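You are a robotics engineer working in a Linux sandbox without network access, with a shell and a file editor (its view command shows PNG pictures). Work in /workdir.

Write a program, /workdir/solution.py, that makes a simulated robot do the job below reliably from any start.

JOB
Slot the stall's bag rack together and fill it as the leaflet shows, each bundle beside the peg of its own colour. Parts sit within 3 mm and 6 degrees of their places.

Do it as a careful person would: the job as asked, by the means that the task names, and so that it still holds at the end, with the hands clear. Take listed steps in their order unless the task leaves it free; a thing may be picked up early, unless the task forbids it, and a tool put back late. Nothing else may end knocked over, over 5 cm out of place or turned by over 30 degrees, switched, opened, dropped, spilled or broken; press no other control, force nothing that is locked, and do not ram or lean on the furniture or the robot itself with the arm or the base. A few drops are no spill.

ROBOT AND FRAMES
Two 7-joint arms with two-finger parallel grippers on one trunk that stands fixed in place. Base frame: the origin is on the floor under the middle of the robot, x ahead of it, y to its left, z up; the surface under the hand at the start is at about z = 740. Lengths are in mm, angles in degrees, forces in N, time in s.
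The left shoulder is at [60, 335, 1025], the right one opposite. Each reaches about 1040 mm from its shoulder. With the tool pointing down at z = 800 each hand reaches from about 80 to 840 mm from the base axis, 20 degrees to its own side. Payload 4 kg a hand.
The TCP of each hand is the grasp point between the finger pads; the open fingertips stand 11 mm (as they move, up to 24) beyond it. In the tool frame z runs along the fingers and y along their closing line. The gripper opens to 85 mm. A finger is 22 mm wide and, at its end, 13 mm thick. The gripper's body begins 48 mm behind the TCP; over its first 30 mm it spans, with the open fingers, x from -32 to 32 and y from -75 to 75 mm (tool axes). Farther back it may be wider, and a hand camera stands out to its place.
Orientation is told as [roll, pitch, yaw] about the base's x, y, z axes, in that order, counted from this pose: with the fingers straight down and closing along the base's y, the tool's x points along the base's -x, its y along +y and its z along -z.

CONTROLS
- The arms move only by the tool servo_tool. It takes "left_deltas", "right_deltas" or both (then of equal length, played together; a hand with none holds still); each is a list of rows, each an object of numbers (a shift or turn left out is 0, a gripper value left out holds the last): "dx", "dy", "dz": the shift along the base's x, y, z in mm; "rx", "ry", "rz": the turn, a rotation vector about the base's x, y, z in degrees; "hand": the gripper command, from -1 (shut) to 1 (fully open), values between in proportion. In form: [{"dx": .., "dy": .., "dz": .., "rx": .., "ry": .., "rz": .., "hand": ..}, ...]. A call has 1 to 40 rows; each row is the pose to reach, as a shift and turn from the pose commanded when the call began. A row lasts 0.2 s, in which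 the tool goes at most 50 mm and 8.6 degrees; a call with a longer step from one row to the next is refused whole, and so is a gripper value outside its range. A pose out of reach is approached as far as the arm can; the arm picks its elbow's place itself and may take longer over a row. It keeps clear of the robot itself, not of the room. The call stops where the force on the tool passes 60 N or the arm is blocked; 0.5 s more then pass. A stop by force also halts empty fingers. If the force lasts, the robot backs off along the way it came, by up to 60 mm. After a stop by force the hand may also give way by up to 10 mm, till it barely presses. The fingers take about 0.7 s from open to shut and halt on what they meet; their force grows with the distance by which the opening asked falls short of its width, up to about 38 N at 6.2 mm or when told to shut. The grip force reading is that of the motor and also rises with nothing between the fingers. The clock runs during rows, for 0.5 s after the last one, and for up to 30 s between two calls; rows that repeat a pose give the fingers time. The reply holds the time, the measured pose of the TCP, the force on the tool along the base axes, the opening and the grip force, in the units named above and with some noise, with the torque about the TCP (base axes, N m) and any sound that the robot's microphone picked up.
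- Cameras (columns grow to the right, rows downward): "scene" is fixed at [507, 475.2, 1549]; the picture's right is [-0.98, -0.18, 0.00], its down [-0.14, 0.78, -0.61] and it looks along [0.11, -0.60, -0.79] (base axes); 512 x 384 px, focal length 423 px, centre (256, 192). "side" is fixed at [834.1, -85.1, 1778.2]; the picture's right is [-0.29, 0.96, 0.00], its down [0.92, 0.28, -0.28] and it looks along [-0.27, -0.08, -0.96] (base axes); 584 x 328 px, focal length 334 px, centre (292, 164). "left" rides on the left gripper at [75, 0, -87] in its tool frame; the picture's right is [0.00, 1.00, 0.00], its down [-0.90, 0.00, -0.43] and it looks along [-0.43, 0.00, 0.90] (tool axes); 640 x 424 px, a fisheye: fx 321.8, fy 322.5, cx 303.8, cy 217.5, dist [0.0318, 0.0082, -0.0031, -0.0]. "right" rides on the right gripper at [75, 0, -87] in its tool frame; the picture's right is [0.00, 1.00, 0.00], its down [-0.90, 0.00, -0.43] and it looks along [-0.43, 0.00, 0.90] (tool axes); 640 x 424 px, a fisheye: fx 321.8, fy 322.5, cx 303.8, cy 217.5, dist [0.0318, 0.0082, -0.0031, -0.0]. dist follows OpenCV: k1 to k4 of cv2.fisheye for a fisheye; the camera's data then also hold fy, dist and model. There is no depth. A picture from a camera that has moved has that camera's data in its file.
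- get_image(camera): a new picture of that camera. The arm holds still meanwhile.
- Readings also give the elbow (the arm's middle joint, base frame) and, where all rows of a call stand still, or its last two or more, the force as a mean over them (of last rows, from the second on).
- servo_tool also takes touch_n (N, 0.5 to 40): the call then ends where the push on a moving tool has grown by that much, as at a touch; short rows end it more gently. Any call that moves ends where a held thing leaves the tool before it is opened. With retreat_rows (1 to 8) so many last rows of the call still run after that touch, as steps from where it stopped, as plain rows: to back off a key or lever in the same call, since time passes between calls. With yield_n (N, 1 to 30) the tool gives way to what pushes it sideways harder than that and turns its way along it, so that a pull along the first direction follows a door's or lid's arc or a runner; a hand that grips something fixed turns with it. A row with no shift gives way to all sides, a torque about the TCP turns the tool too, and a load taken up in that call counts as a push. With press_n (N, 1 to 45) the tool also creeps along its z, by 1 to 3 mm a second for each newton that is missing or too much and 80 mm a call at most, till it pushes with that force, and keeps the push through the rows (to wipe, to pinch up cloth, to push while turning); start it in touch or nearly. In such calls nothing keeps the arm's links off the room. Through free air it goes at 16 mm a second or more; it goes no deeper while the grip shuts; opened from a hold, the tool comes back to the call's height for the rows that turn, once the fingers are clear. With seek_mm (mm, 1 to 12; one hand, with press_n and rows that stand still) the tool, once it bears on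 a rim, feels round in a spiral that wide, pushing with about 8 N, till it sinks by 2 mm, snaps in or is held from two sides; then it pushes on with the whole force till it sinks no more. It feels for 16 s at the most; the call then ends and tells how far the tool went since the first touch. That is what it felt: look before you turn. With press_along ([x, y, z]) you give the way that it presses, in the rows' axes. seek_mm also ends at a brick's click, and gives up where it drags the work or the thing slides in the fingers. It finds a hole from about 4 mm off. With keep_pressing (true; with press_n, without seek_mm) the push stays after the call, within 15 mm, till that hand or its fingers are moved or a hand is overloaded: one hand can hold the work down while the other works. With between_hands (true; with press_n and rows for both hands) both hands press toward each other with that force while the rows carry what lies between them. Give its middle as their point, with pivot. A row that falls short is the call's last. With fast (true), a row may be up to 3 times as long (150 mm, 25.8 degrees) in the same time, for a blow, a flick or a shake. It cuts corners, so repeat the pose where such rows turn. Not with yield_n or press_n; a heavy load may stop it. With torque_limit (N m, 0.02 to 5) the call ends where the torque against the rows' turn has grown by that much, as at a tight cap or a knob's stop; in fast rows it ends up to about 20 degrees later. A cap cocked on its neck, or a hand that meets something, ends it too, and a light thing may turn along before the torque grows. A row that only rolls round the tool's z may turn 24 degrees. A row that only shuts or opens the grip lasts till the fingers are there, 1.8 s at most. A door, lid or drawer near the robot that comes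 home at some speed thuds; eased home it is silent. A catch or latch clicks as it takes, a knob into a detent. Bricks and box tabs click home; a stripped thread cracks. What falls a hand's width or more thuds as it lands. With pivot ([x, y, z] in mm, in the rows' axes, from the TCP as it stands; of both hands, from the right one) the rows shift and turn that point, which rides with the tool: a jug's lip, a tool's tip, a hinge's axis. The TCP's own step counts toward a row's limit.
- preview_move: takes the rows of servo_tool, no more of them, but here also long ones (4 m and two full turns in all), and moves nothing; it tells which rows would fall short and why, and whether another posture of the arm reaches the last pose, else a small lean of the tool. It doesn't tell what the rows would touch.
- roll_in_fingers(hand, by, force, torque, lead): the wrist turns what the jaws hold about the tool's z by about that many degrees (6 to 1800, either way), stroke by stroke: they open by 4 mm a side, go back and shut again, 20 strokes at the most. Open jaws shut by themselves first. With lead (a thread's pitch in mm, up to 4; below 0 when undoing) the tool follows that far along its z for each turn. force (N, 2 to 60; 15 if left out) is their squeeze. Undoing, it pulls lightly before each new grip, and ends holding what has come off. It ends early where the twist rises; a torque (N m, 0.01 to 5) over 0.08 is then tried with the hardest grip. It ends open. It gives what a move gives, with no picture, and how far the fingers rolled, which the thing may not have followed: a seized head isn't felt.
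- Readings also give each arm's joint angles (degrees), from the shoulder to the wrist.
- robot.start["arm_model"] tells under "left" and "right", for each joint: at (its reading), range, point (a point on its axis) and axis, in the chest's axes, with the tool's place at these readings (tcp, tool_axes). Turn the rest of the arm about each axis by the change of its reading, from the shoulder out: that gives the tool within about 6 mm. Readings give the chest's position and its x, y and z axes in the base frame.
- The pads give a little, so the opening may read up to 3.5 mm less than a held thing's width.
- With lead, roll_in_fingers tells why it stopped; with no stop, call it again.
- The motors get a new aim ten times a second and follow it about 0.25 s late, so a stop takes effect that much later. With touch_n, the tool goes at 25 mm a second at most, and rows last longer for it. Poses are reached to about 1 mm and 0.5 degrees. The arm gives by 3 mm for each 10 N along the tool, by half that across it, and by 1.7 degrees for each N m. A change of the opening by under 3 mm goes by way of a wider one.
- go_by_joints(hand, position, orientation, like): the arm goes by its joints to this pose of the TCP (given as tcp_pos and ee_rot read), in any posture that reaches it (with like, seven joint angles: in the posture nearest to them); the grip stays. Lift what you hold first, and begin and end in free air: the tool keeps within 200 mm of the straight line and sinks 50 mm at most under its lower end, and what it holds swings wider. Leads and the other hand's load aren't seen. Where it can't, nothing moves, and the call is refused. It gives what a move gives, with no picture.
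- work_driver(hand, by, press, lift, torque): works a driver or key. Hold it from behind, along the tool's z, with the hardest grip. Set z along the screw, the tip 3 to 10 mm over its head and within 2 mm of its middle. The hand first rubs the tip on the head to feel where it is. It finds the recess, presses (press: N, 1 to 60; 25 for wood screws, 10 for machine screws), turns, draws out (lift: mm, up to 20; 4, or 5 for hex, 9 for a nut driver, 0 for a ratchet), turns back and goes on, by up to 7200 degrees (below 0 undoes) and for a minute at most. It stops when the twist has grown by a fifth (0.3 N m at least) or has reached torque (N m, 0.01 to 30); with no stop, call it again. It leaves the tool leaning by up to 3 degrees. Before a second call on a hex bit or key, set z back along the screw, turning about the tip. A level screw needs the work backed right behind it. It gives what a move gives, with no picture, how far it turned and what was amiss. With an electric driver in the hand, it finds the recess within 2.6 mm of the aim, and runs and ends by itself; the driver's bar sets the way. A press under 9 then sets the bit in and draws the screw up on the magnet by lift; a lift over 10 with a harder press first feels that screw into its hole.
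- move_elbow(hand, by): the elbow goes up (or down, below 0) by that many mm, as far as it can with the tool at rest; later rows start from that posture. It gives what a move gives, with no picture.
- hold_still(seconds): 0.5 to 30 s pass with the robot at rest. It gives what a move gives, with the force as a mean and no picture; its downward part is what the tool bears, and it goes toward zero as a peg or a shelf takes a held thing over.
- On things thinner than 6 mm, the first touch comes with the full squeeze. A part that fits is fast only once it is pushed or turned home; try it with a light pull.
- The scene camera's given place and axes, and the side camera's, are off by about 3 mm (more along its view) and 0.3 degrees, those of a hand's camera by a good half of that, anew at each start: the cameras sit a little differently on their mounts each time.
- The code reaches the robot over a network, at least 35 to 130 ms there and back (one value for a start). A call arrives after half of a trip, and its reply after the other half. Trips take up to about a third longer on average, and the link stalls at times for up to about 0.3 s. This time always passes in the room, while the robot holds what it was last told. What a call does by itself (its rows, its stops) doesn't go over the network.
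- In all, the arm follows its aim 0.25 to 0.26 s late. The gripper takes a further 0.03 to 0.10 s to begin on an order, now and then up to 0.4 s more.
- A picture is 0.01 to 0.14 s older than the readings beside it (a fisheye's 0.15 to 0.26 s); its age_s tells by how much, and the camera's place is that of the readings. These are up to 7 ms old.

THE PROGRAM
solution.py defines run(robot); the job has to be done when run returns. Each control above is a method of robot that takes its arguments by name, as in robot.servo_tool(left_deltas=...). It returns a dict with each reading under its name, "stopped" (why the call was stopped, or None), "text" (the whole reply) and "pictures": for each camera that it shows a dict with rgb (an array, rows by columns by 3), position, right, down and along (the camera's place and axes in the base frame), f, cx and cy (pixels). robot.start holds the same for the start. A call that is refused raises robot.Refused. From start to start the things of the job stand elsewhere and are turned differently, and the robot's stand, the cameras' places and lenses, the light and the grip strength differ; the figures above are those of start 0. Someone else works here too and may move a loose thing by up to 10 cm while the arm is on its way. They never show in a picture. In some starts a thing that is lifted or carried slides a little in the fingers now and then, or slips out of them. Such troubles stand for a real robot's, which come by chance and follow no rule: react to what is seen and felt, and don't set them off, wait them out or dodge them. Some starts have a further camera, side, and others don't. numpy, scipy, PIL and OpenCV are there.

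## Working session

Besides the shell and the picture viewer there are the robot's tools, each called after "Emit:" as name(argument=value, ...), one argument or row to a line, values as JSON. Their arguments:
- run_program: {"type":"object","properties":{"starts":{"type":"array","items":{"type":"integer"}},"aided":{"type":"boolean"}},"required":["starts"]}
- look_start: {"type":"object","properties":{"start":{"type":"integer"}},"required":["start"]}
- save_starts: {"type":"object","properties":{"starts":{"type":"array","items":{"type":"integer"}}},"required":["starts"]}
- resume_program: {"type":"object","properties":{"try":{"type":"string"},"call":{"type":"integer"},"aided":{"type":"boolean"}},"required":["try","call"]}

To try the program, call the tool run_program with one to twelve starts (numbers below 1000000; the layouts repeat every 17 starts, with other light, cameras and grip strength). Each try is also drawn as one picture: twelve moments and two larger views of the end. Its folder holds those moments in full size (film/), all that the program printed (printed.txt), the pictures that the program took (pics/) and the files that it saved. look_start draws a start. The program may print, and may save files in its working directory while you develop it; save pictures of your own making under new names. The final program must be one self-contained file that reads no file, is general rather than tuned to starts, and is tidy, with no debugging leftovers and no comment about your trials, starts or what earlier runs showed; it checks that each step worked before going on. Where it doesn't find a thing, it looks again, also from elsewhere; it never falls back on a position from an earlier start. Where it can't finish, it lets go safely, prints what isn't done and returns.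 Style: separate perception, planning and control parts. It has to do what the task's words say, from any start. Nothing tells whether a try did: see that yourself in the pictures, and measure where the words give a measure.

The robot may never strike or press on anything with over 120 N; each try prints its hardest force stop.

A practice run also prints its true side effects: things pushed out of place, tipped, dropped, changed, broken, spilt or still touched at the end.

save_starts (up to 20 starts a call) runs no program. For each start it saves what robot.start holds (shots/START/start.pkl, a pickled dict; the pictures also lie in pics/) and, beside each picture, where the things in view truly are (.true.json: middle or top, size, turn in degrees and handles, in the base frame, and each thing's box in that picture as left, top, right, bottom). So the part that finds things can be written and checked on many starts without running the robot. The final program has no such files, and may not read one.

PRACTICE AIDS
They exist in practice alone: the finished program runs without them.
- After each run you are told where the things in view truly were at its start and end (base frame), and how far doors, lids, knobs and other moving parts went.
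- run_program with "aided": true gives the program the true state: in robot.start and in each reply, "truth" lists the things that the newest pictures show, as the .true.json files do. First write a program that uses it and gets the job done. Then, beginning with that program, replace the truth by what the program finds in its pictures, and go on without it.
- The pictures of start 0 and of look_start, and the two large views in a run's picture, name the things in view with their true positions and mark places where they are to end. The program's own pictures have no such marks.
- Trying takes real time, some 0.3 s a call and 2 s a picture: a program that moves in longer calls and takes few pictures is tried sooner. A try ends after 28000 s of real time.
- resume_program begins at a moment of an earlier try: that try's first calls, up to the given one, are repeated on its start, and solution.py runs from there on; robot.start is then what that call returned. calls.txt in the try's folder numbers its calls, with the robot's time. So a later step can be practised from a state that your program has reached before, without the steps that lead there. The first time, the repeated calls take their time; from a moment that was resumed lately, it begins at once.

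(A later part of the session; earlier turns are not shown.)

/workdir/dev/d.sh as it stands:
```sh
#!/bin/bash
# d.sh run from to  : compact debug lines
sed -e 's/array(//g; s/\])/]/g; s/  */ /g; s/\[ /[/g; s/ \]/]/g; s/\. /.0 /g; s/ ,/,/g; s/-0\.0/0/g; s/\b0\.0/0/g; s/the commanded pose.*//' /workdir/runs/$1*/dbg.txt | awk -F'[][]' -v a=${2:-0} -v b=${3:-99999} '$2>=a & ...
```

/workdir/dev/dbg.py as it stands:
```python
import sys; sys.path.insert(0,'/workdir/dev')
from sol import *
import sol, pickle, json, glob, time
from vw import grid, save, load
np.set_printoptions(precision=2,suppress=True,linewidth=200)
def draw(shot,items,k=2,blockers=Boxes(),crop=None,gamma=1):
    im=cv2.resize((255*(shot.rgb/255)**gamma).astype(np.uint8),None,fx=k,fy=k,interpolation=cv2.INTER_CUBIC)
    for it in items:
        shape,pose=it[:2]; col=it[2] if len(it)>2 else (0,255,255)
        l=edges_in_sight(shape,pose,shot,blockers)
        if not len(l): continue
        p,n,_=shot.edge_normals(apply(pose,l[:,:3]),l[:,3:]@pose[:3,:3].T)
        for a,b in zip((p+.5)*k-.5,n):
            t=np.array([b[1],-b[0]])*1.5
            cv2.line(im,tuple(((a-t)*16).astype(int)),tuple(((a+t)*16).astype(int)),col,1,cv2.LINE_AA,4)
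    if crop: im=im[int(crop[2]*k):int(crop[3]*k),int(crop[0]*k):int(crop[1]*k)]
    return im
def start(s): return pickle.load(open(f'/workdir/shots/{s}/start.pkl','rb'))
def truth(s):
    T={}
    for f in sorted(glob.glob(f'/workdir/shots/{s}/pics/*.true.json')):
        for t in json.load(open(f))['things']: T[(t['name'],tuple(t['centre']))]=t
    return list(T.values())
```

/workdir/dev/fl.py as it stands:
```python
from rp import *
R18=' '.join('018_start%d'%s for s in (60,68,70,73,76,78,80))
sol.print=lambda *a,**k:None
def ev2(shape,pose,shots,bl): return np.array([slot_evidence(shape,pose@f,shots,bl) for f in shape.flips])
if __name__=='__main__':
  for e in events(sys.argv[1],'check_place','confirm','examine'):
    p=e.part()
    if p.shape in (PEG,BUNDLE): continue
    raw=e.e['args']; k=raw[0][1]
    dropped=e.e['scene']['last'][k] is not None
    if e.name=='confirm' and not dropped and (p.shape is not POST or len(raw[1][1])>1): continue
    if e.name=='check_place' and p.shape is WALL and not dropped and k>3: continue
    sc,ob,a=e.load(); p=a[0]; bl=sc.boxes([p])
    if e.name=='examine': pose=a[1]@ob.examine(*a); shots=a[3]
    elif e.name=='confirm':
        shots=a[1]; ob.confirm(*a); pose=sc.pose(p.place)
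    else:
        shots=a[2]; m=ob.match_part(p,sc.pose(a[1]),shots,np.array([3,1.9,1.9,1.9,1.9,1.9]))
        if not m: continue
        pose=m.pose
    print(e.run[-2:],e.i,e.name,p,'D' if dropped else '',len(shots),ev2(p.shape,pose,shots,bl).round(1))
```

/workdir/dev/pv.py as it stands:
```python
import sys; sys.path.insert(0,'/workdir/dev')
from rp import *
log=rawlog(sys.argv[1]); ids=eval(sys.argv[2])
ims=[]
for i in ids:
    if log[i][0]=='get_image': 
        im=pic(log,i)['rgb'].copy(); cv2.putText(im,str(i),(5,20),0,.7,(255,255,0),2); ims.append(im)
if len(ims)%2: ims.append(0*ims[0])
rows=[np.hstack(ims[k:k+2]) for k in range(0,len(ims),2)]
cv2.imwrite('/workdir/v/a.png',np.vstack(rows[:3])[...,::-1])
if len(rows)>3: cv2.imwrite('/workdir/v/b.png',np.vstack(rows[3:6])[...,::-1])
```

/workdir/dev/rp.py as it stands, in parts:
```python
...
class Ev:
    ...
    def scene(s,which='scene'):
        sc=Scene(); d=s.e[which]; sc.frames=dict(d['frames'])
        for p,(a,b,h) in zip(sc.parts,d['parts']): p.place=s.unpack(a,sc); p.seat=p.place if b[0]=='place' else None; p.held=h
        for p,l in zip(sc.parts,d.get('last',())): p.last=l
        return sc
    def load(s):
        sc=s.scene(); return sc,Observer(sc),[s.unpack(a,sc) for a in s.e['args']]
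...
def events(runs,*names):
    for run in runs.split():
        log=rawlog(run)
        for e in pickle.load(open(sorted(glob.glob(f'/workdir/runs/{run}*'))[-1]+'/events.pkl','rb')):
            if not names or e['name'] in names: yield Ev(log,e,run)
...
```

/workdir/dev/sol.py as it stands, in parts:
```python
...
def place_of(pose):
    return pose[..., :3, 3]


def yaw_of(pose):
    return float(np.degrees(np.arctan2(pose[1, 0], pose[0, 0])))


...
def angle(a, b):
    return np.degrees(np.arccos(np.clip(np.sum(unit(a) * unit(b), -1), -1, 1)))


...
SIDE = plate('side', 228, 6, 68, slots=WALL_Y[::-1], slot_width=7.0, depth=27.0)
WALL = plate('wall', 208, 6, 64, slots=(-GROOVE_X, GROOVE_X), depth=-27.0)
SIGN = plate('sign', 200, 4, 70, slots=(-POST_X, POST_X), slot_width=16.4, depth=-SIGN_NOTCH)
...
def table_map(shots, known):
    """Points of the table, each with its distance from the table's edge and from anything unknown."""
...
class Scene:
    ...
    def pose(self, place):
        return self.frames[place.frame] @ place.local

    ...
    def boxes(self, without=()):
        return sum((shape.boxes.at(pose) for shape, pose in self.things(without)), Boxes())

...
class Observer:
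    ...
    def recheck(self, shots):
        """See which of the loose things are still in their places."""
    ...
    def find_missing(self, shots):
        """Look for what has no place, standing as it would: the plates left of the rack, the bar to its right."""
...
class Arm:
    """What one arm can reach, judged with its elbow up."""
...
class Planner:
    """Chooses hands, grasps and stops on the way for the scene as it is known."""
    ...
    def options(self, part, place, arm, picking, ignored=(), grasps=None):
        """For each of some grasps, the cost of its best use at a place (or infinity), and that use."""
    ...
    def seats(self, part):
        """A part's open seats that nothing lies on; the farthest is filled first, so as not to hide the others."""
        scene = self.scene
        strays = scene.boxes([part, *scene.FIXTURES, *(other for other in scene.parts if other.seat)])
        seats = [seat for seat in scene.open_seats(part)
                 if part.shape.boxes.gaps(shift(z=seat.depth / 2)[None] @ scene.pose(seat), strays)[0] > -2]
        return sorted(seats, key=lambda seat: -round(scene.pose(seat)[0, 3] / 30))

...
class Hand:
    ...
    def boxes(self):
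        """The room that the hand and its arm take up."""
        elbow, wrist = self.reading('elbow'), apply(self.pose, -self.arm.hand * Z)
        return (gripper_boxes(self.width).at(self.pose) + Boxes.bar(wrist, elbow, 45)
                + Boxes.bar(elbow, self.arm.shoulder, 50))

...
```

Emit:
run_program(
  starts=[153,157,160,163,165,167,169],
  aided=true,
)

```text
start 153: the program ran to its end; ended at 1049 s after 517 calls; force stops 0; side effects: none; picture: runs/025_start153/film.png
truly, at the start (base frame, mm): rack base middle [581.0, -138.0, 751.0], turned -90.0 degrees; cross wall middle [460.0, 125.0, 778.0], turned -90.0 degrees; cross wall middle [500.0, 125.0, 778.0], turned -90.0 degrees; cross wall middle [540.0, 125.0, 778.0], turned -90.0 degrees; cross wall middle [580.0, 125.0, 778.0], turned -90.0 degrees; cross wall middle [620.0, 125.0, 778.0], turned -90.0 degrees; slotted side middle [660.0, 125.0, 780.0], turned -90.0 degrees; slotted side middle [700.0, 125.0, 780.0], turned -90.0 degrees; stall sign middle [742.0, 125.0, 781.0], turned -90.0 degrees; sign post middle [671.0, -320.0, 816.0], turned -90.0 degrees; sign post middle [723.0, -320.0, 816.0], turned -90.0 degrees; orange bag bundle middle [604.0, -501.0, 791.0], turned -93.0 degrees; orange marker peg middle [515.0, -320.0, 763.0], turned -90.0 degrees; purple bag bundle middle [460.0, -493.0, 791.0], turned -70.0 degrees; purple marker peg middle [619.0, -320.0, 763.0], turned -90.0 degrees; green bag bundle middle [764.0, -421.0, 791.0], turned -26.0 degrees
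truly, at the end (base frame, mm): rack base middle [580.0, -138.0, 751.0], turned -90.0 degrees; cross wall middle [567.0, -123.0, 794.0], turned 90.0 degrees; cross wall middle [472.0, -123.0, 794.0], turned -90.0 degrees; cross wall middle [519.0, -123.0, 794.0], turned 90.0 degrees; cross wall middle [663.0, -123.0, 794.0], turned 90.0 degrees; cross wall middle [615.0, -123.0, 794.0], turned 90.0 degrees; slotted side middle [568.0, -212.0, 782.0], turned 0.0 degrees; slotted side middle [567.0, -35.0, 782.0], turned -180.0 degrees; stall sign middle [699.0, -123.0, 885.0], turned -90.0 degrees; sign post middle [699.0, -63.0, 818.0], turned -90.0 degrees; sign post middle [699.0, -183.0, 818.0], turned -90.0 degrees; orange bag bundle middle [496.0, -125.0, 813.0], turned 90.0 degrees; orange marker peg middle [496.0, -245.0, 765.0], turned 61.0 degrees; purple bag bundle middle [545.0, -123.0, 813.0], turned 90.0 degrees; purple marker peg middle [544.0, -245.0, 765.0], turned -45.0 degrees; green bag bundle middle [591.0, -123.0, 813.0], turned 90.0 degrees
Done: the rack is built and filled.
real 1178 cpu 179 calls 518

start 157: the program ran to its end; ended at 1769 s after 773 calls; force stops 0; side effects: none; picture: runs/025_start157/film.png
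truly, at the start (base frame, mm): rack base middle [589.0, 13.0, 751.0], turned -90.0 degrees; cross wall middle [460.0, 275.0, 778.0], turned -90.0 degrees; cross wall middle [500.0, 275.0, 778.0], turned -90.0 degrees; cross wall middle [540.0, 275.0, 778.0], turned -90.0 degrees; cross wall middle [580.0, 275.0, 778.0], turned -90.0 degrees; cross wall middle [620.0, 275.0, 778.0], turned -90.0 degrees; slotted side middle [660.0, 275.0, 780.0], turned -90.0 degrees; slotted side middle [700.0, 275.0, 780.0], turned -90.0 degrees; stall sign middle [742.0, 275.0, 781.0], turned -90.0 degrees; sign post middle [671.0, -170.0, 816.0], turned -90.0 degrees; sign post middle [723.0, -170.0, 816.0], turned -90.0 degrees; orange bag bundle middle [641.0, -307.0, 791.0], turned -119.0 degrees; orange marker peg middle [515.0, -170.0, 763.0], turned -90.0 degrees; purple bag bundle middle [445.0, -311.0, 791.0], turned -92.0 degrees; purple marker peg middle [623.0, -269.0, 749.0], turned -5.0 degrees; green bag bundle middle [871.0, -288.0, 791.0], turned -96.0 degrees
truly, at the end (base frame, mm): rack base middle [588.0, 13.0, 751.0], turned -90.0 degrees; cross wall middle [576.0, 29.0, 794.0], turned 90.0 degrees; cross wall middle [527.0, 29.0, 794.0], turned -90.0 degrees; cross wall middle [479.0, 29.0, 794.0], turned 90.0 degrees; cross wall middle [671.0, 28.0, 794.0], turned -90.0 degrees; cross wall middle [623.0, 28.0, 794.0], turned -90.0 degrees; slotted side middle [575.0, 117.0, 782.0], turned 0.0 degrees; slotted side middle [575.0, -60.0, 782.0], turned 0.0 degrees; stall sign middle [707.0, 29.0, 885.0], turned -90.0 degrees; sign post middle [707.0, -32.0, 818.0], turned -90.0 degrees; sign post middle [707.0, 88.0, 818.0], turned -90.0 degrees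; orange bag bundle middle [504.0, 29.0, 813.0], turned 90.0 degrees; orange marker peg middle [503.0, -93.0, 765.0], turned -76.0 degrees; purple bag bundle middle [550.0, 29.0, 813.0], turned 90.0 degrees; purple marker peg middle [551.0, -94.0, 765.0], turned 150.0 degrees; green bag bundle middle [598.0, 29.0, 813.0], turned 90.0 degrees
LOST purple peg width 0.2 at [ 464. -169.  815.]
Setback: the purple peg slipped out
Setback: the purple peg has moved
Setback: the green peg had to be laid down
LOST side width 0.0 at [651. 247. 916.]
Setback: the side slipped out
FOUND side (array([661., 276., 779.]), array([-0., -0.,  1.]), 'stand', False, 16)
Done: the rack is built and filled.
real 1922 cpu 437 calls 774

start 160: the program ran to its end; ended at 1267 s after 614 calls; force stops 0; side effects: none; picture: runs/025_start160/film.png
truly, at the start (base frame, mm): rack base middle [528.0, -44.0, 751.0], turned -94.0 degrees; cross wall middle [360.0, 225.0, 778.0], turned -90.0 degrees; cross wall middle [400.0, 225.0, 778.0], turned -90.0 degrees; cross wall middle [440.0, 225.0, 778.0], turned -90.0 degrees; cross wall middle [480.0, 225.0, 778.0], turned -90.0 degrees; cross wall middle [520.0, 225.0, 778.0], turned -90.0 degrees; slotted side middle [560.0, 225.0, 780.0], turned -90.0 degrees; slotted side middle [600.0, 225.0, 780.0], turned -90.0 degrees; stall sign middle [642.0, 225.0, 781.0], turned -90.0 degrees; sign post middle [571.0, -220.0, 816.0], turned -90.0 degrees; sign post middle [623.0, -220.0, 816.0], turned -90.0 degrees; orange bag bundle middle [545.0, -396.0, 791.0], turned -77.0 degrees; orange marker peg middle [415.0, -220.0, 763.0], turned -90.0 degrees; purple bag bundle middle [397.0, -395.0, 791.0], turned -90.0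 degrees; purple marker peg middle [504.0, -267.0, 749.0], turned -169.0 degrees; green bag bundle middle [677.0, -345.0, 791.0], turned 78.0 degrees
truly, at the end (base frame, mm): rack base middle [528.0, -44.0, 751.0], turned -94.0 degrees; cross wall middle [421.0, -22.0, 794.0], turned 86.0 degrees; cross wall middle [468.0, -25.0, 794.0], turned 86.0 degrees; cross wall middle [517.0, -28.0, 794.0], turned 86.0 degrees; cross wall middle [565.0, -32.0, 794.0], turned -94.0 degrees; cross wall middle [612.0, -35.0, 794.0], turned -94.0 degrees; slotted side middle [510.0, -117.0, 782.0], turned -4.0 degrees; slotted side middle [523.0, 60.0, 782.0], turned 176.0 degrees; stall sign middle [648.0, -39.0, 885.0], turned -94.0 degrees; sign post middle [644.0, -98.0, 818.0], turned -94.0 degrees; sign post middle [653.0, 22.0, 818.0], turned -94.0 degrees; orange bag bundle middle [446.0, -22.0, 813.0], turned 86.0 degrees; orange marker peg middle [436.0, -145.0, 765.0], turned 147.0 degrees; purple bag bundle middle [494.0, -27.0, 813.0], turned 86.0 degrees; purple marker peg middle [483.0, -148.0, 765.0], turned 8.0 degrees; green bag bundle middle [540.0, -30.0, 813.0], turned -94.0 degrees
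OFF orange bundle [-2.3  1.  -0.  -0.   0.   0. ]
Setback: the orange bundle does not sit right
Done: the rack is built and filled.
real 1536 cpu 305 calls 615

start 163: the program ran to its end; ended at 1703 s after 769 calls; force stops 0; side effects: none; picture: runs/025_start163/film.png
truly, at the start (base frame, mm): rack base middle [537.0, 14.0, 751.0], turned -91.0 degrees; cross wall middle [410.0, 275.0, 778.0], turned -90.0 degrees; cross wall middle [450.0, 275.0, 778.0], turned -90.0 degrees; cross wall middle [490.0, 275.0, 778.0], turned -90.0 degrees; cross wall middle [530.0, 275.0, 778.0], turned -90.0 degrees; cross wall middle [570.0, 275.0, 778.0], turned -90.0 degrees; slotted side middle [610.0, 275.0, 780.0], turned -90.0 degrees; slotted side middle [650.0, 275.0, 780.0], turned -90.0 degrees; stall sign middle [692.0, 275.0, 781.0], turned -90.0 degrees; sign post middle [621.0, -170.0, 816.0], turned -90.0 degrees; sign post middle [673.0, -170.0, 816.0], turned -90.0 degrees; orange bag bundle middle [571.0, -347.0, 791.0], turned -76.0 degrees; orange marker peg middle [465.0, -170.0, 763.0], turned -90.0 degrees; purple bag bundle middle [422.0, -334.0, 791.0], turned 104.0 degrees; purple marker peg middle [550.0, -130.0, 749.0], turned -177.0 degrees; green bag bundle middle [700.0, -333.0, 791.0], turned -58.0 degrees
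truly, at the end (base frame, mm): rack base middle [535.0, 12.0, 751.0], turned -91.0 degrees; cross wall middle [618.0, 26.0, 794.0], turned 89.0 degrees; cross wall middle [570.0, 27.0, 794.0], turned 89.0 degrees; cross wall middle [427.0, 28.0, 794.0], turned 89.0 degrees; cross wall middle [474.0, 28.0, 794.0], turned 89.0 degrees; cross wall middle [522.0, 27.0, 794.0], turned 89.0 degrees; slotted side middle [521.0, -62.0, 782.0], turned 179.0 degrees; slotted side middle [524.0, 115.0, 782.0], turned -1.0 degrees; stall sign middle [653.0, 24.0, 885.0], turned -91.0 degrees; sign post middle [653.0, -35.0, 818.0], turned 89.0 degrees; sign post middle [655.0, 85.0, 818.0], turned -91.0 degrees; orange bag bundle middle [451.0, 30.0, 813.0], turned 89.0 degrees; orange marker peg middle [447.0, -94.0, 765.0], turned 165.0 degrees; purple bag bundle middle [499.0, 28.0, 813.0], turned -91.0 degrees; purple marker peg middle [496.0, -94.0, 765.0], turned 132.0 degrees; green bag bundle middle [547.0, 27.0, 813.0], turned -91.0 degrees
Setback: the fingers met something on their way to the purple peg
FOUND side (array([650., 275., 778.]), array([-0.  , -0.01,  1.  ]), 'stand', False, 18)
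Setback: the purple peg had to be laid down
Setback: the red peg has moved
Done: the rack is built and filled.
real 2056 cpu 549 calls 770

start 165: the program ran to its end; ended at 2301 s after 966 calls; force stops 0; side effects: none; picture: runs/025_start165/film.png
truly, at the start (base frame, mm): rack base middle [427.0, -83.0, 751.0], turned -88.0 degrees; cross wall middle [310.0, 175.0, 778.0], turned -90.0 degrees; cross wall middle [350.0, 175.0, 778.0], turned -90.0 degrees; cross wall middle [390.0, 175.0, 778.0], turned -90.0 degrees; cross wall middle [430.0, 175.0, 778.0], turned -90.0 degrees; cross wall middle [470.0, 175.0, 778.0], turned -90.0 degrees; slotted side middle [510.0, 175.0, 780.0], turned -90.0 degrees; slotted side middle [550.0, 175.0, 780.0], turned -90.0 degrees; stall sign middle [592.0, 175.0, 781.0], turned -90.0 degrees; sign post middle [521.0, -270.0, 816.0], turned -90.0 degrees; sign post middle [573.0, -270.0, 816.0], turned -90.0 degrees; orange bag bundle middle [481.0, -439.0, 791.0], turned -73.0 degrees; orange marker peg middle [365.0, -270.0, 763.0], turned -90.0 degrees; purple bag bundle middle [333.0, -451.0, 791.0], turned 83.0 degrees; purple marker peg middle [459.0, -232.0, 749.0], turned 4.0 degrees; green bag bundle middle [665.0, -367.0, 791.0], turned 13.0 degrees
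truly, at the end (base frame, mm): rack base middle [427.0, -83.0, 751.0], turned -88.0 degrees; cross wall middle [318.0, -72.0, 794.0], turned -88.0 degrees; cross wall middle [366.0, -71.0, 794.0], turned -88.0 degrees; cross wall middle [510.0, -66.0, 794.0], turned -88.0 degrees; cross wall middle [462.0, -67.0, 794.0], turned -88.0 degrees; cross wall middle [414.0, -69.0, 794.0], turned -88.0 degrees; slotted side middle [417.0, -157.0, 782.0], turned 2.0 degrees; slotted side middle [411.0, 20.0, 782.0], turned -178.0 degrees; stall sign middle [545.0, -65.0, 885.0], turned -88.0 degrees; sign post middle [544.0, -5.0, 818.0], turned -88.0 degrees; sign post middle [548.0, -125.0, 818.0], turned 92.0 degrees; orange bag bundle middle [341.0, -70.0, 813.0], turned 91.0 degrees; orange marker peg middle [346.0, -193.0, 765.0], turned -148.0 degrees; purple bag bundle middle [292.0, -457.0, 757.0], turned 74.0 degrees; purple marker peg middle [394.0, -192.0, 765.0], turned -148.0 degrees; green bag bundle middle [438.0, -68.0, 813.0], turned 92.0 degrees
LOST purple bundle width 0.1 at [ 335. -437. 1001.]
Setback: the purple bundle slipped out
FOUND purple bundle (array([ 397., -459.,  757.]), array([-0.,  1.,  0.]), 'table', True, 70)
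Setback: the purple bundle had to be slid along
FOUND purple bundle (array([ 398., -426.,  757.]), array([-0.,  1., -0.]), 'table', True, 0)
Setback: the purple bundle had to be slid along
FOUND purple bundle (array([ 397., -451.,  757.]), array([ 0., -1.,  0.]), 'table', True, 0)
Setback: the purple bundle had to be slid along
FOUND purple bundle (array([ 397., -452.,  757.]), array([-0., -1.,  0.]), 'table', True, 0)
Setback: the purple bundle had to be slid along
FOUND purple bundle (array([ 396., -487.,  757.]), array([-0., -1., -0.]), 'table', True, 0)
Setback: the purple bundle had to be slid along
FOUND purple bundle (array([ 370., -475.,  757.]), array([ 0., -1., -0.]), 'table', True, 0)
Setback: the purple bundle had to be slid along
FOUND purple bundle (array([ 340., -480.,  758.]), array([0., 1., 0.]), 'table', True, 0)
Setback: the purple bundle had to be slid along
FOUND purple bundle (array([ 317., -471.,  758.]), array([-0.  , -1.  ,  0.01]), 'table', True, 0)
Setback: the purple bundle had to be slid along
Not done; not in the rack: purple bundle.
real 2464 cpu 744 calls 967

start 167: the program ran to its end; ended at 1373 s after 661 calls; force stops 0; side effects: none; picture: runs/025_start167/film.png
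truly, at the start (base frame, mm): rack base middle [481.0, -38.0, 751.0], turned -90.0 degrees; cross wall middle [360.0, 225.0, 778.0], turned -90.0 degrees; cross wall middle [400.0, 225.0, 778.0], turned -90.0 degrees; cross wall middle [440.0, 225.0, 778.0], turned -90.0 degrees; cross wall middle [480.0, 225.0, 778.0], turned -90.0 degrees; cross wall middle [520.0, 224.0, 778.0], turned -91.0 degrees; slotted side middle [560.0, 225.0, 780.0], turned -90.0 degrees; slotted side middle [600.0, 225.0, 780.0], turned -90.0 degrees; stall sign middle [642.0, 225.0, 781.0], turned -90.0 degrees; sign post middle [571.0, -220.0, 816.0], turned -90.0 degrees; sign post middle [623.0, -220.0, 816.0], turned -90.0 degrees; orange bag bundle middle [519.0, -414.0, 791.0], turned 90.0 degrees; orange marker peg middle [423.0, -185.0, 757.0], turned -19.0 degrees; purple bag bundle middle [390.0, -403.0, 791.0], turned -95.0 degrees; purple marker peg middle [517.0, -183.0, 749.0], turned -1.0 degrees; green bag bundle middle [735.0, -316.0, 791.0], turned 102.0 degrees
truly, at the end (base frame, mm): rack base middle [481.0, -38.0, 751.0], turned -90.0 degrees; cross wall middle [516.0, -24.0, 794.0], turned 90.0 degrees; cross wall middle [564.0, -23.0, 794.0], turned 90.0 degrees; cross wall middle [468.0, -23.0, 794.0], turned 90.0 degrees; cross wall middle [420.0, -23.0, 794.0], turned 90.0 degrees; cross wall middle [372.0, -24.0, 794.0], turned 90.0 degrees; slotted side middle [468.0, -112.0, 782.0], turned 0.0 degrees; slotted side middle [468.0, 65.0, 782.0], turned -180.0 degrees; stall sign middle [599.0, -23.0, 885.0], turned -90.0 degrees; sign post middle [600.0, 37.0, 818.0], turned -90.0 degrees; sign post middle [600.0, -83.0, 818.0], turned -90.0 degrees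; orange bag bundle middle [395.0, -23.0, 813.0], turned -90.0 degrees; orange marker peg middle [396.0, -145.0, 765.0], turned 161.0 degrees; purple bag bundle middle [444.0, -24.0, 813.0], turned 90.0 degrees; purple marker peg middle [444.0, -146.0, 765.0], turned -103.0 degrees; green bag bundle middle [493.0, -22.0, 813.0], turned -90.0 degrees
Setback: the purple peg had to be laid down
Done: the rack is built and filled.
real 1696 cpu 335 calls 662

start 169: the program ran to its end; ended at 1207 s after 430 calls; force stops 0; side effects: none; picture: runs/025_start169/film.png
truly, at the start (base frame, mm): rack base middle [431.0, -38.0, 751.0], turned -90.0 degrees; cross wall middle [310.0, 225.0, 778.0], turned -90.0 degrees; cross wall middle [350.0, 225.0, 778.0], turned -90.0 degrees; cross wall middle [390.0, 225.0, 778.0], turned -90.0 degrees; cross wall middle [430.0, 225.0, 778.0], turned -90.0 degrees; cross wall middle [470.0, 225.0, 778.0], turned -90.0 degrees; slotted side middle [510.0, 225.0, 780.0], turned -90.0 degrees; slotted side middle [550.0, 225.0, 780.0], turned -90.0 degrees; stall sign middle [592.0, 225.0, 781.0], turned -90.0 degrees; sign post middle [521.0, -220.0, 816.0], turned -90.0 degrees; sign post middle [573.0, -220.0, 816.0], turned -90.0 degrees; orange bag bundle middle [479.0, -355.0, 791.0], turned -90.0 degrees; orange marker peg middle [362.0, -180.0, 749.0], turned -4.0 degrees; purple bag bundle middle [325.0, -407.0, 791.0], turned -104.0 degrees; purple marker peg middle [462.0, -256.0, 752.0], turned -163.0 degrees; green bag bundle middle [680.0, -344.0, 791.0], turned -79.0 degrees
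truly, at the end (base frame, mm): rack base middle [431.0, -38.0, 751.0], turned -90.0 degrees; cross wall middle [310.0, 225.0, 778.0], turned -90.0 degrees; cross wall middle [350.0, 225.0, 778.0], turned -90.0 degrees; cross wall middle [390.0, 225.0, 778.0], turned -90.0 degrees; cross wall middle [430.0, 225.0, 778.0], turned -90.0 degrees; cross wall middle [470.0, 225.0, 778.0], turned -90.0 degrees; slotted side middle [510.0, 225.0, 780.0], turned -90.0 degrees; slotted side middle [550.0, 225.0, 780.0], turned -90.0 degrees; stall sign middle [592.0, 225.0, 781.0], turned -90.0 degrees; sign post middle [521.0, -220.0, 816.0], turned -90.0 degrees; sign post middle [573.0, -220.0, 816.0], turned -90.0 degrees; orange bag bundle middle [500.0, -410.0, 791.0], turned 0.0 degrees; orange marker peg middle [366.0, -220.0, 763.0], turned -45.0 degrees; purple bag bundle middle [325.0, -407.0, 791.0], turned -104.0 degrees; purple marker peg middle [468.0, -220.0, 763.0], turned -89.0 degrees; green bag bundle middle [680.0, -344.0, 791.0], turned -79.0 degrees
FOUND side None
Setback: the purple peg has moved
LOST purple peg width 0.0 at [ 464. -270.  870.]
Setback: the purple peg slipped out
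Setback: the orange peg had to be laid down
Setback: no way was found to bring the side into the rack
Setback: no way was found to bring the side into the rack
Setback: no way was found to bring the side into the rack
Setback: no way was found to bring the side into the rack
Setback: no way was found to bring the side into the rack
Setback: no way was found to bring the side into the rack
Setback: no way was found to bring the side into the rack
Setback: no way was found to bring the side into the rack
Not done; not in the rack: side, side, wall, wall, wall, wall, wall, red peg, green peg, purple peg, orange peg, post, post, sign, red bundle, green bundle, purple bundle, orange bundle.
real 1537 cpu 521 calls 431
```

```bash
cd /workdir/dev; export OMP_NUM_THREADS=1; W=200 ./d.sh 025_start169 | grep 'missing\|side\|fallen\|Setback\|MOVE' | head -40; W=200 ./d.sh 025_start163 | grep 'missing\|side\|fallen\|Setback' | head -12; python3 pv.py 025_start169 "[2,4,6,8]"
```

```text
[23] missing ['side'] ['table', 'rack', 'leaflet', 'bar', 'stand']
[23] fallen (81, 0.71, [550, 223, 779], 0) (66, 0.7, [550, 223, 779], 180) (8, 0.46, [530, 223, 788], 133) (7, 0.41, [528, 224, 791], 42)
[35] fallen (130, 0.63, [550, 224, 779], 0) (111, 0.6, [550, 224, 780], 180) (29, 0.46, [568, 224, 787], 147) (28, 0.43, [533, 223, 782], 152)
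[35] FOUND side None
[35] MOVE red bundle right pick ('table', [610.0, -480.0, 792.0], (0, np.float64(0))) pad [0 0 40.] [0 0 -1.] 4 t 98.1
[52] MOVE orange bundle right pick ('table', [500.0, -410.0, 792.0], (0, np.float64(0))) pad [0 0 32.] [0 0 -1.] 0 t 157.9
[74] MOVE purple peg right pick None pad [-2.0 0 8.] [0.5 0 -0.9] 5 t 214.8
[77] Setback: the purple peg has moved
[77] MOVE purple peg right pick None pad [2.0 0 5.] [-1.0 0 -0.] 11 t 234.8
[87] Setback: the purple peg slipped out
[110] confirm side (0.76, 562, [0.1, -1.4, -0.9, -1.1, 0, 0.4])
[110] missing [] ['table', 'rack', 'leaflet', 'bar', 'stand']
[110] MOVE purple peg right pick None pad [-2.0 0 5.] [1.0 0 -0.] 10 t 314.7
[123] MOVE purple peg left pick offer None pad [-3.0 0 -27.] [0.9 0 0.5] 55 t 372.7
[138] MOVE purple peg right pick offer ('bar', [26.0, 0, 10.0], (0, np.float64(0))) pad [0 0 5.] [-0.2 0 -1.] 27 t 409.0
[166] MOVE orange peg right pick None pad [-3.0 0 -4.] [1.0 0 -0.] 111 t 455.0
[180] Setback: the orange peg had to be laid down
[203] confirm side (0.77, 172, [1.7, 0.2, -0.5, 1.4, 0, -0.2])
[203] confirm side (0.64, 434, [0.5, -0.5, -0.9, 0.2, 0, -0.3])
[203] missing [] ['table', 'rack', 'leaflet', 'bar', 'stand']
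[203] MOVE orange peg right pick None pad [2.0 0 5.] [-1.0 0 -0.] 10 t 543.9
[215] MOVE orange peg left pick offer None pad [3.0 0 -27.] [-0.9 0 0.5] 53 t 598.6
[231] MOVE orange peg right pick offer ('bar', [-78.0, 0, 10.0], (0, np.float64(0))) pad [0 0 5.] [0.2 0 -1.] 26 t 633.5
[260] Setback: no way was found to bring the side into the rack
[283] confirm side (0.73, 240, [-1.0, 1.2, -1.0, -0.3, 0, 0.2])
[283] confirm side (0.73, 454, [0.4, 1.1, -1.2, -0.4, -0.1, 0.3])
[283] missing [] ['table', 'rack', 'leaflet', 'bar', 'stand']
[283] Setback: no way was found to bring the side into the rack
[307] confirm side (0.78, 478, [-0.9, 0.8, 0.5, -0.1, 0, -0.])
[307] confirm side (0.76, 425, [-0.4, 1.3, 0.5, 1.1, 0.1, 0.3])
[307] missing [] ['table', 'rack', 'leaflet', 'bar', 'stand']
[307] Setback: no way was found to bring the side into the rack
[331] confirm side (0.73, 288, [1.4, -1.8, 0, 0.3, 0.1, -0.2])
[331] confirm side (0.75, 186, [1.3, -2.3, 0, -1.3, 0.1, -0.3])
[331] missing [] ['table', 'rack', 'leaflet', 'bar', 'stand']
[331] Setback: no way was found to bring the side into the rack
[355] confirm side (0.79, 357, [-1.0, -0.4, 0.2, -0.2, 0.1, 0.])
[355] confirm side (0.76, 304, [-1.1, -0.4, 0.1, 0.2, 0.2, 0.1])
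[355] missing [] ['table', 'rack', 'leaflet', 'bar', 'stand']
[355] Setback: no way was found to bring the side into the rack
[23] missing [] ['table', 'rack', 'leaflet', 'bar', 'stand']
[30] Setback: the fingers met something on their way to the purple peg
[54] confirm side (0.45, 563, [-0.1, -1.6, -0.6, 0.4, 0.1, -0.2])
[54] confirm side None
[54] missing ['side'] ['table', 'rack', 'leaflet', 'bar', 'stand']
[54] fallen (75, 0.77, [651, 275, 777], 1) (74, 0.77, [651, 275, 777], 1) (55, 0.7, [651, 275, 777], 179) (54, 0.7, [651, 275, 777], 179)
[66] fallen (178, 0.71, [650, 275, 778], 1) (124, 0.63, [651, 275, 778], 179) (41, 0.47, [653, 274, 779], 175) (29, 0.44, [633, 276, 781], 151)
[66] FOUND side ([650., 275., 778.], [0, 01, 1.], 'stand', False, 18)
[79] Setback: the purple peg had to be laid down
[102] confirm side (0.48, 508, [-1.1, 0.1, -0.5, 0.4, -0.1, 0.1])
[102] confirm side (0.58, 494, [-1.3, 0.2, -0.7, 0.8, 0, -0.1])
[102] missing [] ['table', 'rack', 'leaflet', 'bar', 'stand']
```

View /workdir/v/a.png

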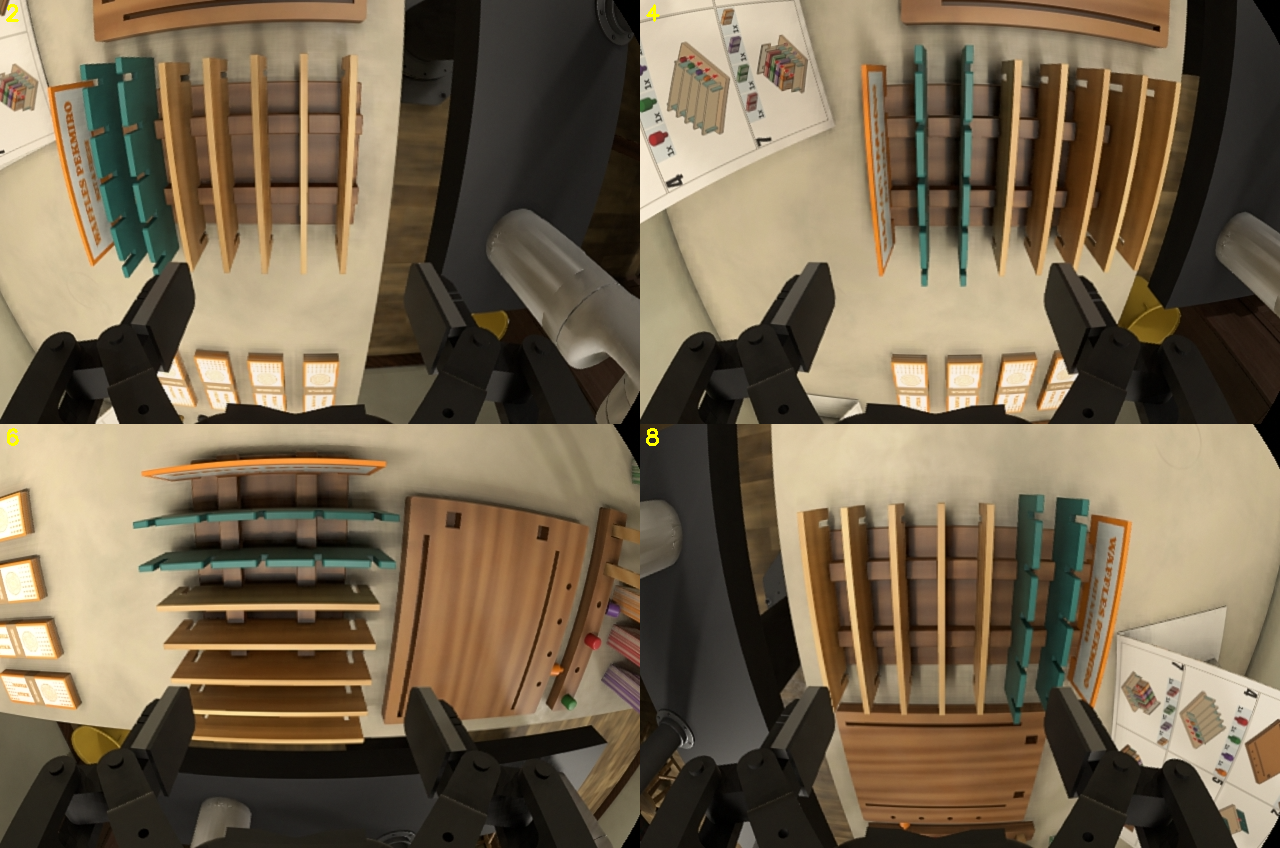

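```bash
cd /workdir/dev; export OMP_NUM_THREADS=1; cat > /tmp/a6.py <<'E'
import sys; sys.path.insert(0,'/workdir/dev')
from rp import *
evs=list(events('025_start169','find_missing'))
log=evs[0].log; rs=log[0][2]
arms=[Arm(s,rs['arm_model'][s],np.array(rs['chest position'])) for s in ('left','right')]
for e in (evs[0],evs[3]):
    sc=e.scene('after'); print(e.i,{k:(place_of(v).round().tolist(),round(yaw_of(v),1)) for k,v in sc.frames.items()})
    for p in sc.parts:
        if p.place: print('  ',p,place_of(sc.pose(p.place)).round(),round(yaw_of(sc.pose(p.place))),round(angle(sc.pose(p.place)[:3,2],Z)),p.place.frame,p.place.awry,round(p.place.depth))
sc.table=table_map(e.load()[2][0],sc.boxes())
pl=Planner(sc,arms)
for part in sc.parts[:2]:
    print('pick',[pl.options(part,part.place,a,True)[0].min() for a in arms],'seats',len(pl.seats(part)))
    for s in pl.seats(part): print('  put',place_of(s.local),[pl.options(part,s,a,False)[0].min() for a in arms],[ (pl.options(part,s,a,False)[0]+pl.options(part,part.place,a,True)[0]).min() for a in arms])
E
python3 /tmp/a6.py
```

```text
23 {'table': ([0.0, 0.0, 0.0], 0.0), 'rack': ([419.0, -22.0, 761.0], -90.1), 'leaflet': ([702.0, -22.0, 745.0], 12.8), 'bar': ([444.0, -220.0, 759.0], -0.1), 'stand': ([451.0, 223.0, 740.0], 90.7)}
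   side [510. 223. 780.] 90 0 stand False 16
   wall [470. 223. 778.] 90 0 stand False 16
   wall [390. 223. 778.] 90 0 stand False 16
   wall [431. 223. 778.] 90 0 stand False 16
   wall [311. 226. 778.] 90 0 stand False 16
   wall [350. 226. 778.] 90 0 stand False 16
   red peg [ 417. -220.  769.] 0 0 bar False 14
   green peg [ 313. -219.  769.] 0 0 bar False 14
   purple peg [ 462. -259.  755.] -85 58 bar False 70
   orange peg [ 362. -171.  750.] 87 90 table False 20
   post [ 522. -220.  815.] 90 0 bar False 14
   post [ 574. -220.  815.] 90 0 bar False 14
   sign [593. 226. 781.] 90 0 stand False 16
   red bundle [ 411. -378.  791.] 86 0 table False 0
   green bundle [ 680. -345.  792.] 102 0 table False 0
   purple bundle [ 324. -407.  792.] 76 0 table False 0
   orange bundle [ 479. -354.  792.] 90 0 table False 0
283 {'table': ([0.0, 0.0, 0.0], 0.0), 'rack': ([419.0, -22.0, 761.0], -90.2), 'leaflet': ([702.0, -22.0, 745.0], 12.8), 'bar': ([443.0, -220.0, 760.0], -0.0), 'stand': ([451.0, 224.0, 739.0], 90.0)}
   side [510. 225. 777.] 90 0 stand False 69
   side [510. 224. 777.] 90 0 stand False 68
   wall [470. 225. 774.] 90 0 stand False 19
   wall [390. 225. 776.] 90 0 stand False 18
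   wall [430. 225. 775.] 90 0 stand False 19
   wall [309. 225. 776.] 90 1 stand False 18
   wall [349. 226. 776.] 90 1 stand False 18
   red peg [ 417. -220.  770.] 0 0 bar False 14
   green peg [ 313. -220.  770.] 0 0 bar False 14
   purple peg [ 468. -220.  770.] 135 0 bar False 14
   orange peg [ 365. -220.  770.] 180 0 bar False 14
   post [ 521. -220.  816.] 90 0 bar False 14
   post [ 573. -220.  816.] 90 0 bar False 14
   sign [592. 225. 779.] 90 3 stand False 18
   red bundle [ 609. -480.  793.] 0 0 table False 0
   green bundle [ 680. -345.  792.] 101 0 table False 0
   purple bundle [ 325. -407.  792.] 76 0 table False 0
   orange bundle [ 500. -410.  792.] 0 0 table False 0
pick [np.float64(inf), np.float64(inf)] seats 2
  put [88.5  0.  20. ] [np.float64(3.1379507495023424), np.float64(0.0)] [np.float64(inf), np.float64(inf)]
  put [-88.5   0.   20. ] [np.float64(0.0), np.float64(0.6592191415417256)] [np.float64(inf), np.float64(inf)]
pick [np.float64(inf), np.float64(inf)] seats 2
  put [88.5  0.  20. ] [np.float64(3.1379507495023424), np.float64(0.0)] [np.float64(inf), np.float64(inf)]
  put [-88.5   0.   20. ] [np.float64(0.0), np.float64(0.6592191415417256)] [np.float64(inf), np.float64(inf)]
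```

```bash
cd /workdir/dev; export OMP_NUM_THREADS=1; cat > /tmp/a7.py <<'E'
import sys; sys.path.insert(0,'/workdir/dev')
from rp import *
import time
e=next(events('025_start169','find_missing')); sc,ob,args=e.load(); shots=args[0]
orig=sol.settle
def st(shape,pose,*a,**k):
    m=orig(shape,pose,*a,**k)
    if shape in (SIDE,WALL,SIGN): print('  ',shape.name,place_of(pose).round(),round(yaw_of(pose)),'->',place_of(m.pose).round(1),round(yaw_of(m.pose),1),round(m.support,2),m.count)
    return m
sol.settle=st
ob.find_missing(shots)
for run,i in (('025_start163',54),('025_start163',102),('025_start169',283),('025_start165',None)):
  for e in events(run,'recheck'):
    if e.i!=i and i or e.i<30: continue
    sc,ob,args=e.load(); shots=args[0]
    for tie in (0,1):
        out=[]; sol.print=lambda *a,**k: out.append(str(a[1])[:6]+' '+str(a[2] and a[2][0])) if a[0].strip()=='confirm' else None
        sc,ob,args=e.load(); t0=time.process_time(); ob.recheck(ob.tie(shots) if tie else shots); print(run,e.i,tie,round(time.process_time()-t0),out)
    break
E
python3 /tmp/a7.py
```

```text
   side [510. 225. 780.] 90 -> [510.  223.4 779.8] 90.1 0.43 597
   side [548. 223. 780.] 90 -> [550.  223.8 779.9] 90.1 0.4 570
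   sign [592. 225. 781.] 90 -> [593.2 225.8 781.2] 90.2 0.53 526
   wall [470. 225. 778.] 90 -> [470.2 222.9 777.8] 90.1 0.56 434
   wall [392. 223. 778.] 90 -> [390.3 222.7 777.7] 89.9 0.64 440
   wall [430. 225. 778.] 89 -> [430.5 222.9 778. ] 90.0 0.61 486
   wall [312. 223. 778.] 90 -> [310.7 226.  777.9] 89.8 0.64 414
   wall [352. 223. 778.] 89 -> [350.5 225.9 777.8] 89.9 0.65 429
025_start163 54 0 35 ['side 0.45', 'side None', 'wall 0.58', 'wall 0.61', 'wall 0.52', 'wall 0.6', 'wall 0.57', 'red pe 0.92', 'green  0.79', 'purple 0.68', 'orange 0.76', 'post 0.69', 'post 0.67', 'sign 0.59', 'red bu 0.71', 'green  0.78', 'purple 0.78', 'orange 0.82']
025_start163 54 1 31 ['side 0.73', 'side 0.73', 'wall 0.72', 'wall 0.8', 'wall 0.77', 'wall 0.71', 'wall 0.68', 'red pe 0.59', 'green  0.86', 'purple 0.77', 'orange 0.97', 'post 0.76', 'post 0.71', 'sign 0.67', 'red bu 0.86', 'green  0.82', 'purple 0.87', 'orange 0.88']
025_start163 102 0 33 ['side 0.48', 'side 0.58', 'wall 0.57', 'wall 0.53', 'wall 0.64', 'wall 0.55', 'wall 0.56', 'red pe 0.56', 'green  0.6', 'orange 0.73', 'post 0.78', 'post 0.68', 'sign 0.65', 'red bu 0.73', 'green  0.72', 'purple 0.73', 'orange 0.72']
025_start163 102 1 34 ['side 0.74', 'side 0.76', 'wall 0.75', 'wall 0.75', 'wall 0.85', 'wall 0.75', 'wall 0.73', 'red pe 0.73', 'green  0.78', 'orange 0.91', 'post 0.85', 'post 0.78', 'sign 0.79', 'red bu 0.86', 'green  0.82', 'purple 0.89', 'orange 0.88']
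025_start169 283 0 33 ['side 0.73', 'side 0.73', 'wall 0.8', 'wall 0.79', 'wall 0.81', 'wall 0.76', 'wall 0.76', 'red pe 0.85', 'green  0.83', 'purple 0.92', 'orange 0.87', 'post 0.68', 'post 0.73', 'sign 0.8', 'red bu 0.74', 'green  0.67', 'purple 0.71', 'orange 0.78']
025_start169 283 1 32 ['side 0.84', 'side 0.85', 'wall 0.86', 'wall 0.83', 'wall 0.84', 'wall 0.87', 'wall 0.83', 'red pe 0.98', 'green  0.89', 'purple 0.99', 'orange 0.94', 'post 0.76', 'post 0.73', 'sign 0.82', 'red bu 0.77', 'green  0.79', 'purple 0.83', 'orange 0.85']
025_start165 582 0 4 ['post 0.86', 'post 0.77', 'sign 0.81', 'orange 0.82']
025_start165 582 1 7 ['post 0.9', 'post 0.8', 'sign 0.87', 'orange 0.82']
```

```bash
cd /workdir/dev; export OMP_NUM_THREADS=1; W=200 ./d.sh 025_start165 | awk '/MOVE purple bundle/{f=1} f' | grep -v 'confirm\|band\|register\|missing' | head -24; cat bst.py | head -30; ls -la b?.py drop.py fl.py
```

```text
[552] MOVE purple bundle right pick ('rack', [0, -24.0, 52.0], (0, np.float64(04))) pad [0 0 36.] [0 0 -1.] 7 t 1099.1
[558] width 34.1
[560] servo right [-193.4 179.9 -1.2 -1.3 -1.8 129.4] [-0.9 0.5 -0.1] stopped in row 9 (right hand): the held thing left the tool; 
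[560] LOST purple bundle width 0.1 at [335.0 -437.0 1001.]
[560] Setback: the purple bundle slipped out
[582] fallen (201, 0.85, [397, -459, 757], 90) (199, 0.84, [397, -459, 757], 90) (13, 0.4, [397, -459, 770], 108) (12, 0.4, [399, -459, 771], 74)
[595] fallen (443, 0.86, [397, -459, 757], 90) (438, 0.85, [397, -459, 757], 90) (192, 0.62, [396, -459, 760], 84) (190, 0.62, [396, -459, 760], 96)
[595] FOUND purple bundle ([397., -459., 757.], [-0., 1., 0.], 'table', True, 70)
[595] MOVE orange bundle right pick ('rack', [0, -72.0, 52.0], (0, np.float64(0))) pad [0 0 32.] [0 0 -1.] 0 t 1194.5
[600] width 34.2
[607] in hand orange bundle 171 (0.85, [-0.5, -0.6, 0.2]) (0.85, [-0.6, -0.8, 0.4]) 
[607] change [-1.3 0.4 -0.7 0 -0.2 0.1]
[610] in hand orange bundle 160 (0.84, [-0.1, -0.1, 0.1]) (0.83, [-0.1, -0.1, 0.2]) 
[610] change [0 -0.3 0.2 0 -0.1 -0.1]
[611] servo right [-0.1 0.3 -2.9 0.1 0 0.1] [-0.3 0 -2.6] stopped in row 18 (right hand): the force on the tool changed by as much as was asked; the
[613] in hand orange bundle 101 (0.34, [0.4, -0.2, 0.1]) (0.76, [1.2, -4.9, -1.4]) SLID
[613] change [0.1 0.5 -6.1 0 1.4 0.3]
[616] in hand orange bundle 101 (0.76, [0, -0.1, -0.]) (0.76, [0.1, 0, -0.1]) 
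[616] change [0.6 -0.4 -0.2 0 0 0.]
[618] servo right [0.3 -1.8 -15.0 0.1 0.1 0.1] [0.5 0.4 -2.8] stopped in row 4 (right hand): the force on the tool changed by as much as was asked; the 
[618] short 3.0 [-1.8 0 3.]
[620] in hand orange bundle 102 (0.75, [-0., 0., 0.]) (0.76, [-0., 0., 0.]) 
[620] home [0.2 -0.4 2.9 -0.2 0.1 -0.3]
[624] verify orange bundle 0.76 161 [-1.4 -0.3 0.3 0 0 -0.9]
import re,sys,glob,numpy as np
rows=[]
for f in sorted(glob.glob('/workdir/runs/0[12][0-9]_*/dbg.txt')):
    if int(f.split('/')[-2][:3])<14: continue
    cur=None
    for l in open(f):
        m=re.search(r"MOVE (\w+) bundle (\w+) .*\('rack', \[0.0, (-?[\d.]+), 52.0\], (?:np.float64\()?([\d.]+)\)?\) pad \[(.*?)\] \[(.*?)\]",l)
        if 'MOVE' in l: cur=m and dict(run=f.split('/')[-2],col=m[1],drop=float(m[4]),pad=np.array(m[5].split(),float),z=np.array(m[6].split(),float))
        if cur and 'home' in l: cur['home']=np.array(re.search(r'\[([^\[]*)\]\s*$',l)[1].split(),float)
        if cur and 'verify' in l and 'home' in cur and cur['drop']:
            cur['ver']=np.array(re.search(r'\[([^\[]*)\]\s*$',l)[1].split(),float); rows.append(cur); cur=None
for r in rows: print(r['run'],r['col'].ljust(6),r['drop'],r['pad'][[0,2]],r['z'][0],'home',r['home'][[0,1,3,4,5]],'ver',r['ver'][[0,1,5]])
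for col in ('red','green','purple','orange'):
    R=[r for r in rows if r['col']==col and abs(r['pad'][0])<5]
    h=np.array([r['home'][:2] for r in R]); v=np.array([r['ver'][:2] for r in R])
    print(col,len(R),'home rms',np.sqrt((h**2).mean(0)).round(2),'ver rms',np.sqrt((v**2).mean(0)).round(2),'max',abs(v).max(0))
-rw-r--r-- 1 agent agent 2241 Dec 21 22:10 b1.py
-rw-r--r-- 1 agent agent 1106 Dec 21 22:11 b2.py
-rw-r--r-- 1 agent agent 1335 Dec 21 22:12 b3.py
-rw-r--r-- 1 agent agent  778 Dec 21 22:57 b4.py
-rw-r--r-- 1 agent agent  600 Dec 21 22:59 b5.py
-rw-r--r-- 1 agent agent 3823 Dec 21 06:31 ba.py
-rw-r--r-- 1 agent agent 2626 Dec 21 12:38 drop.py
-rw-r--r-- 1 agent agent 1074 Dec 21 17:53 fl.py
```

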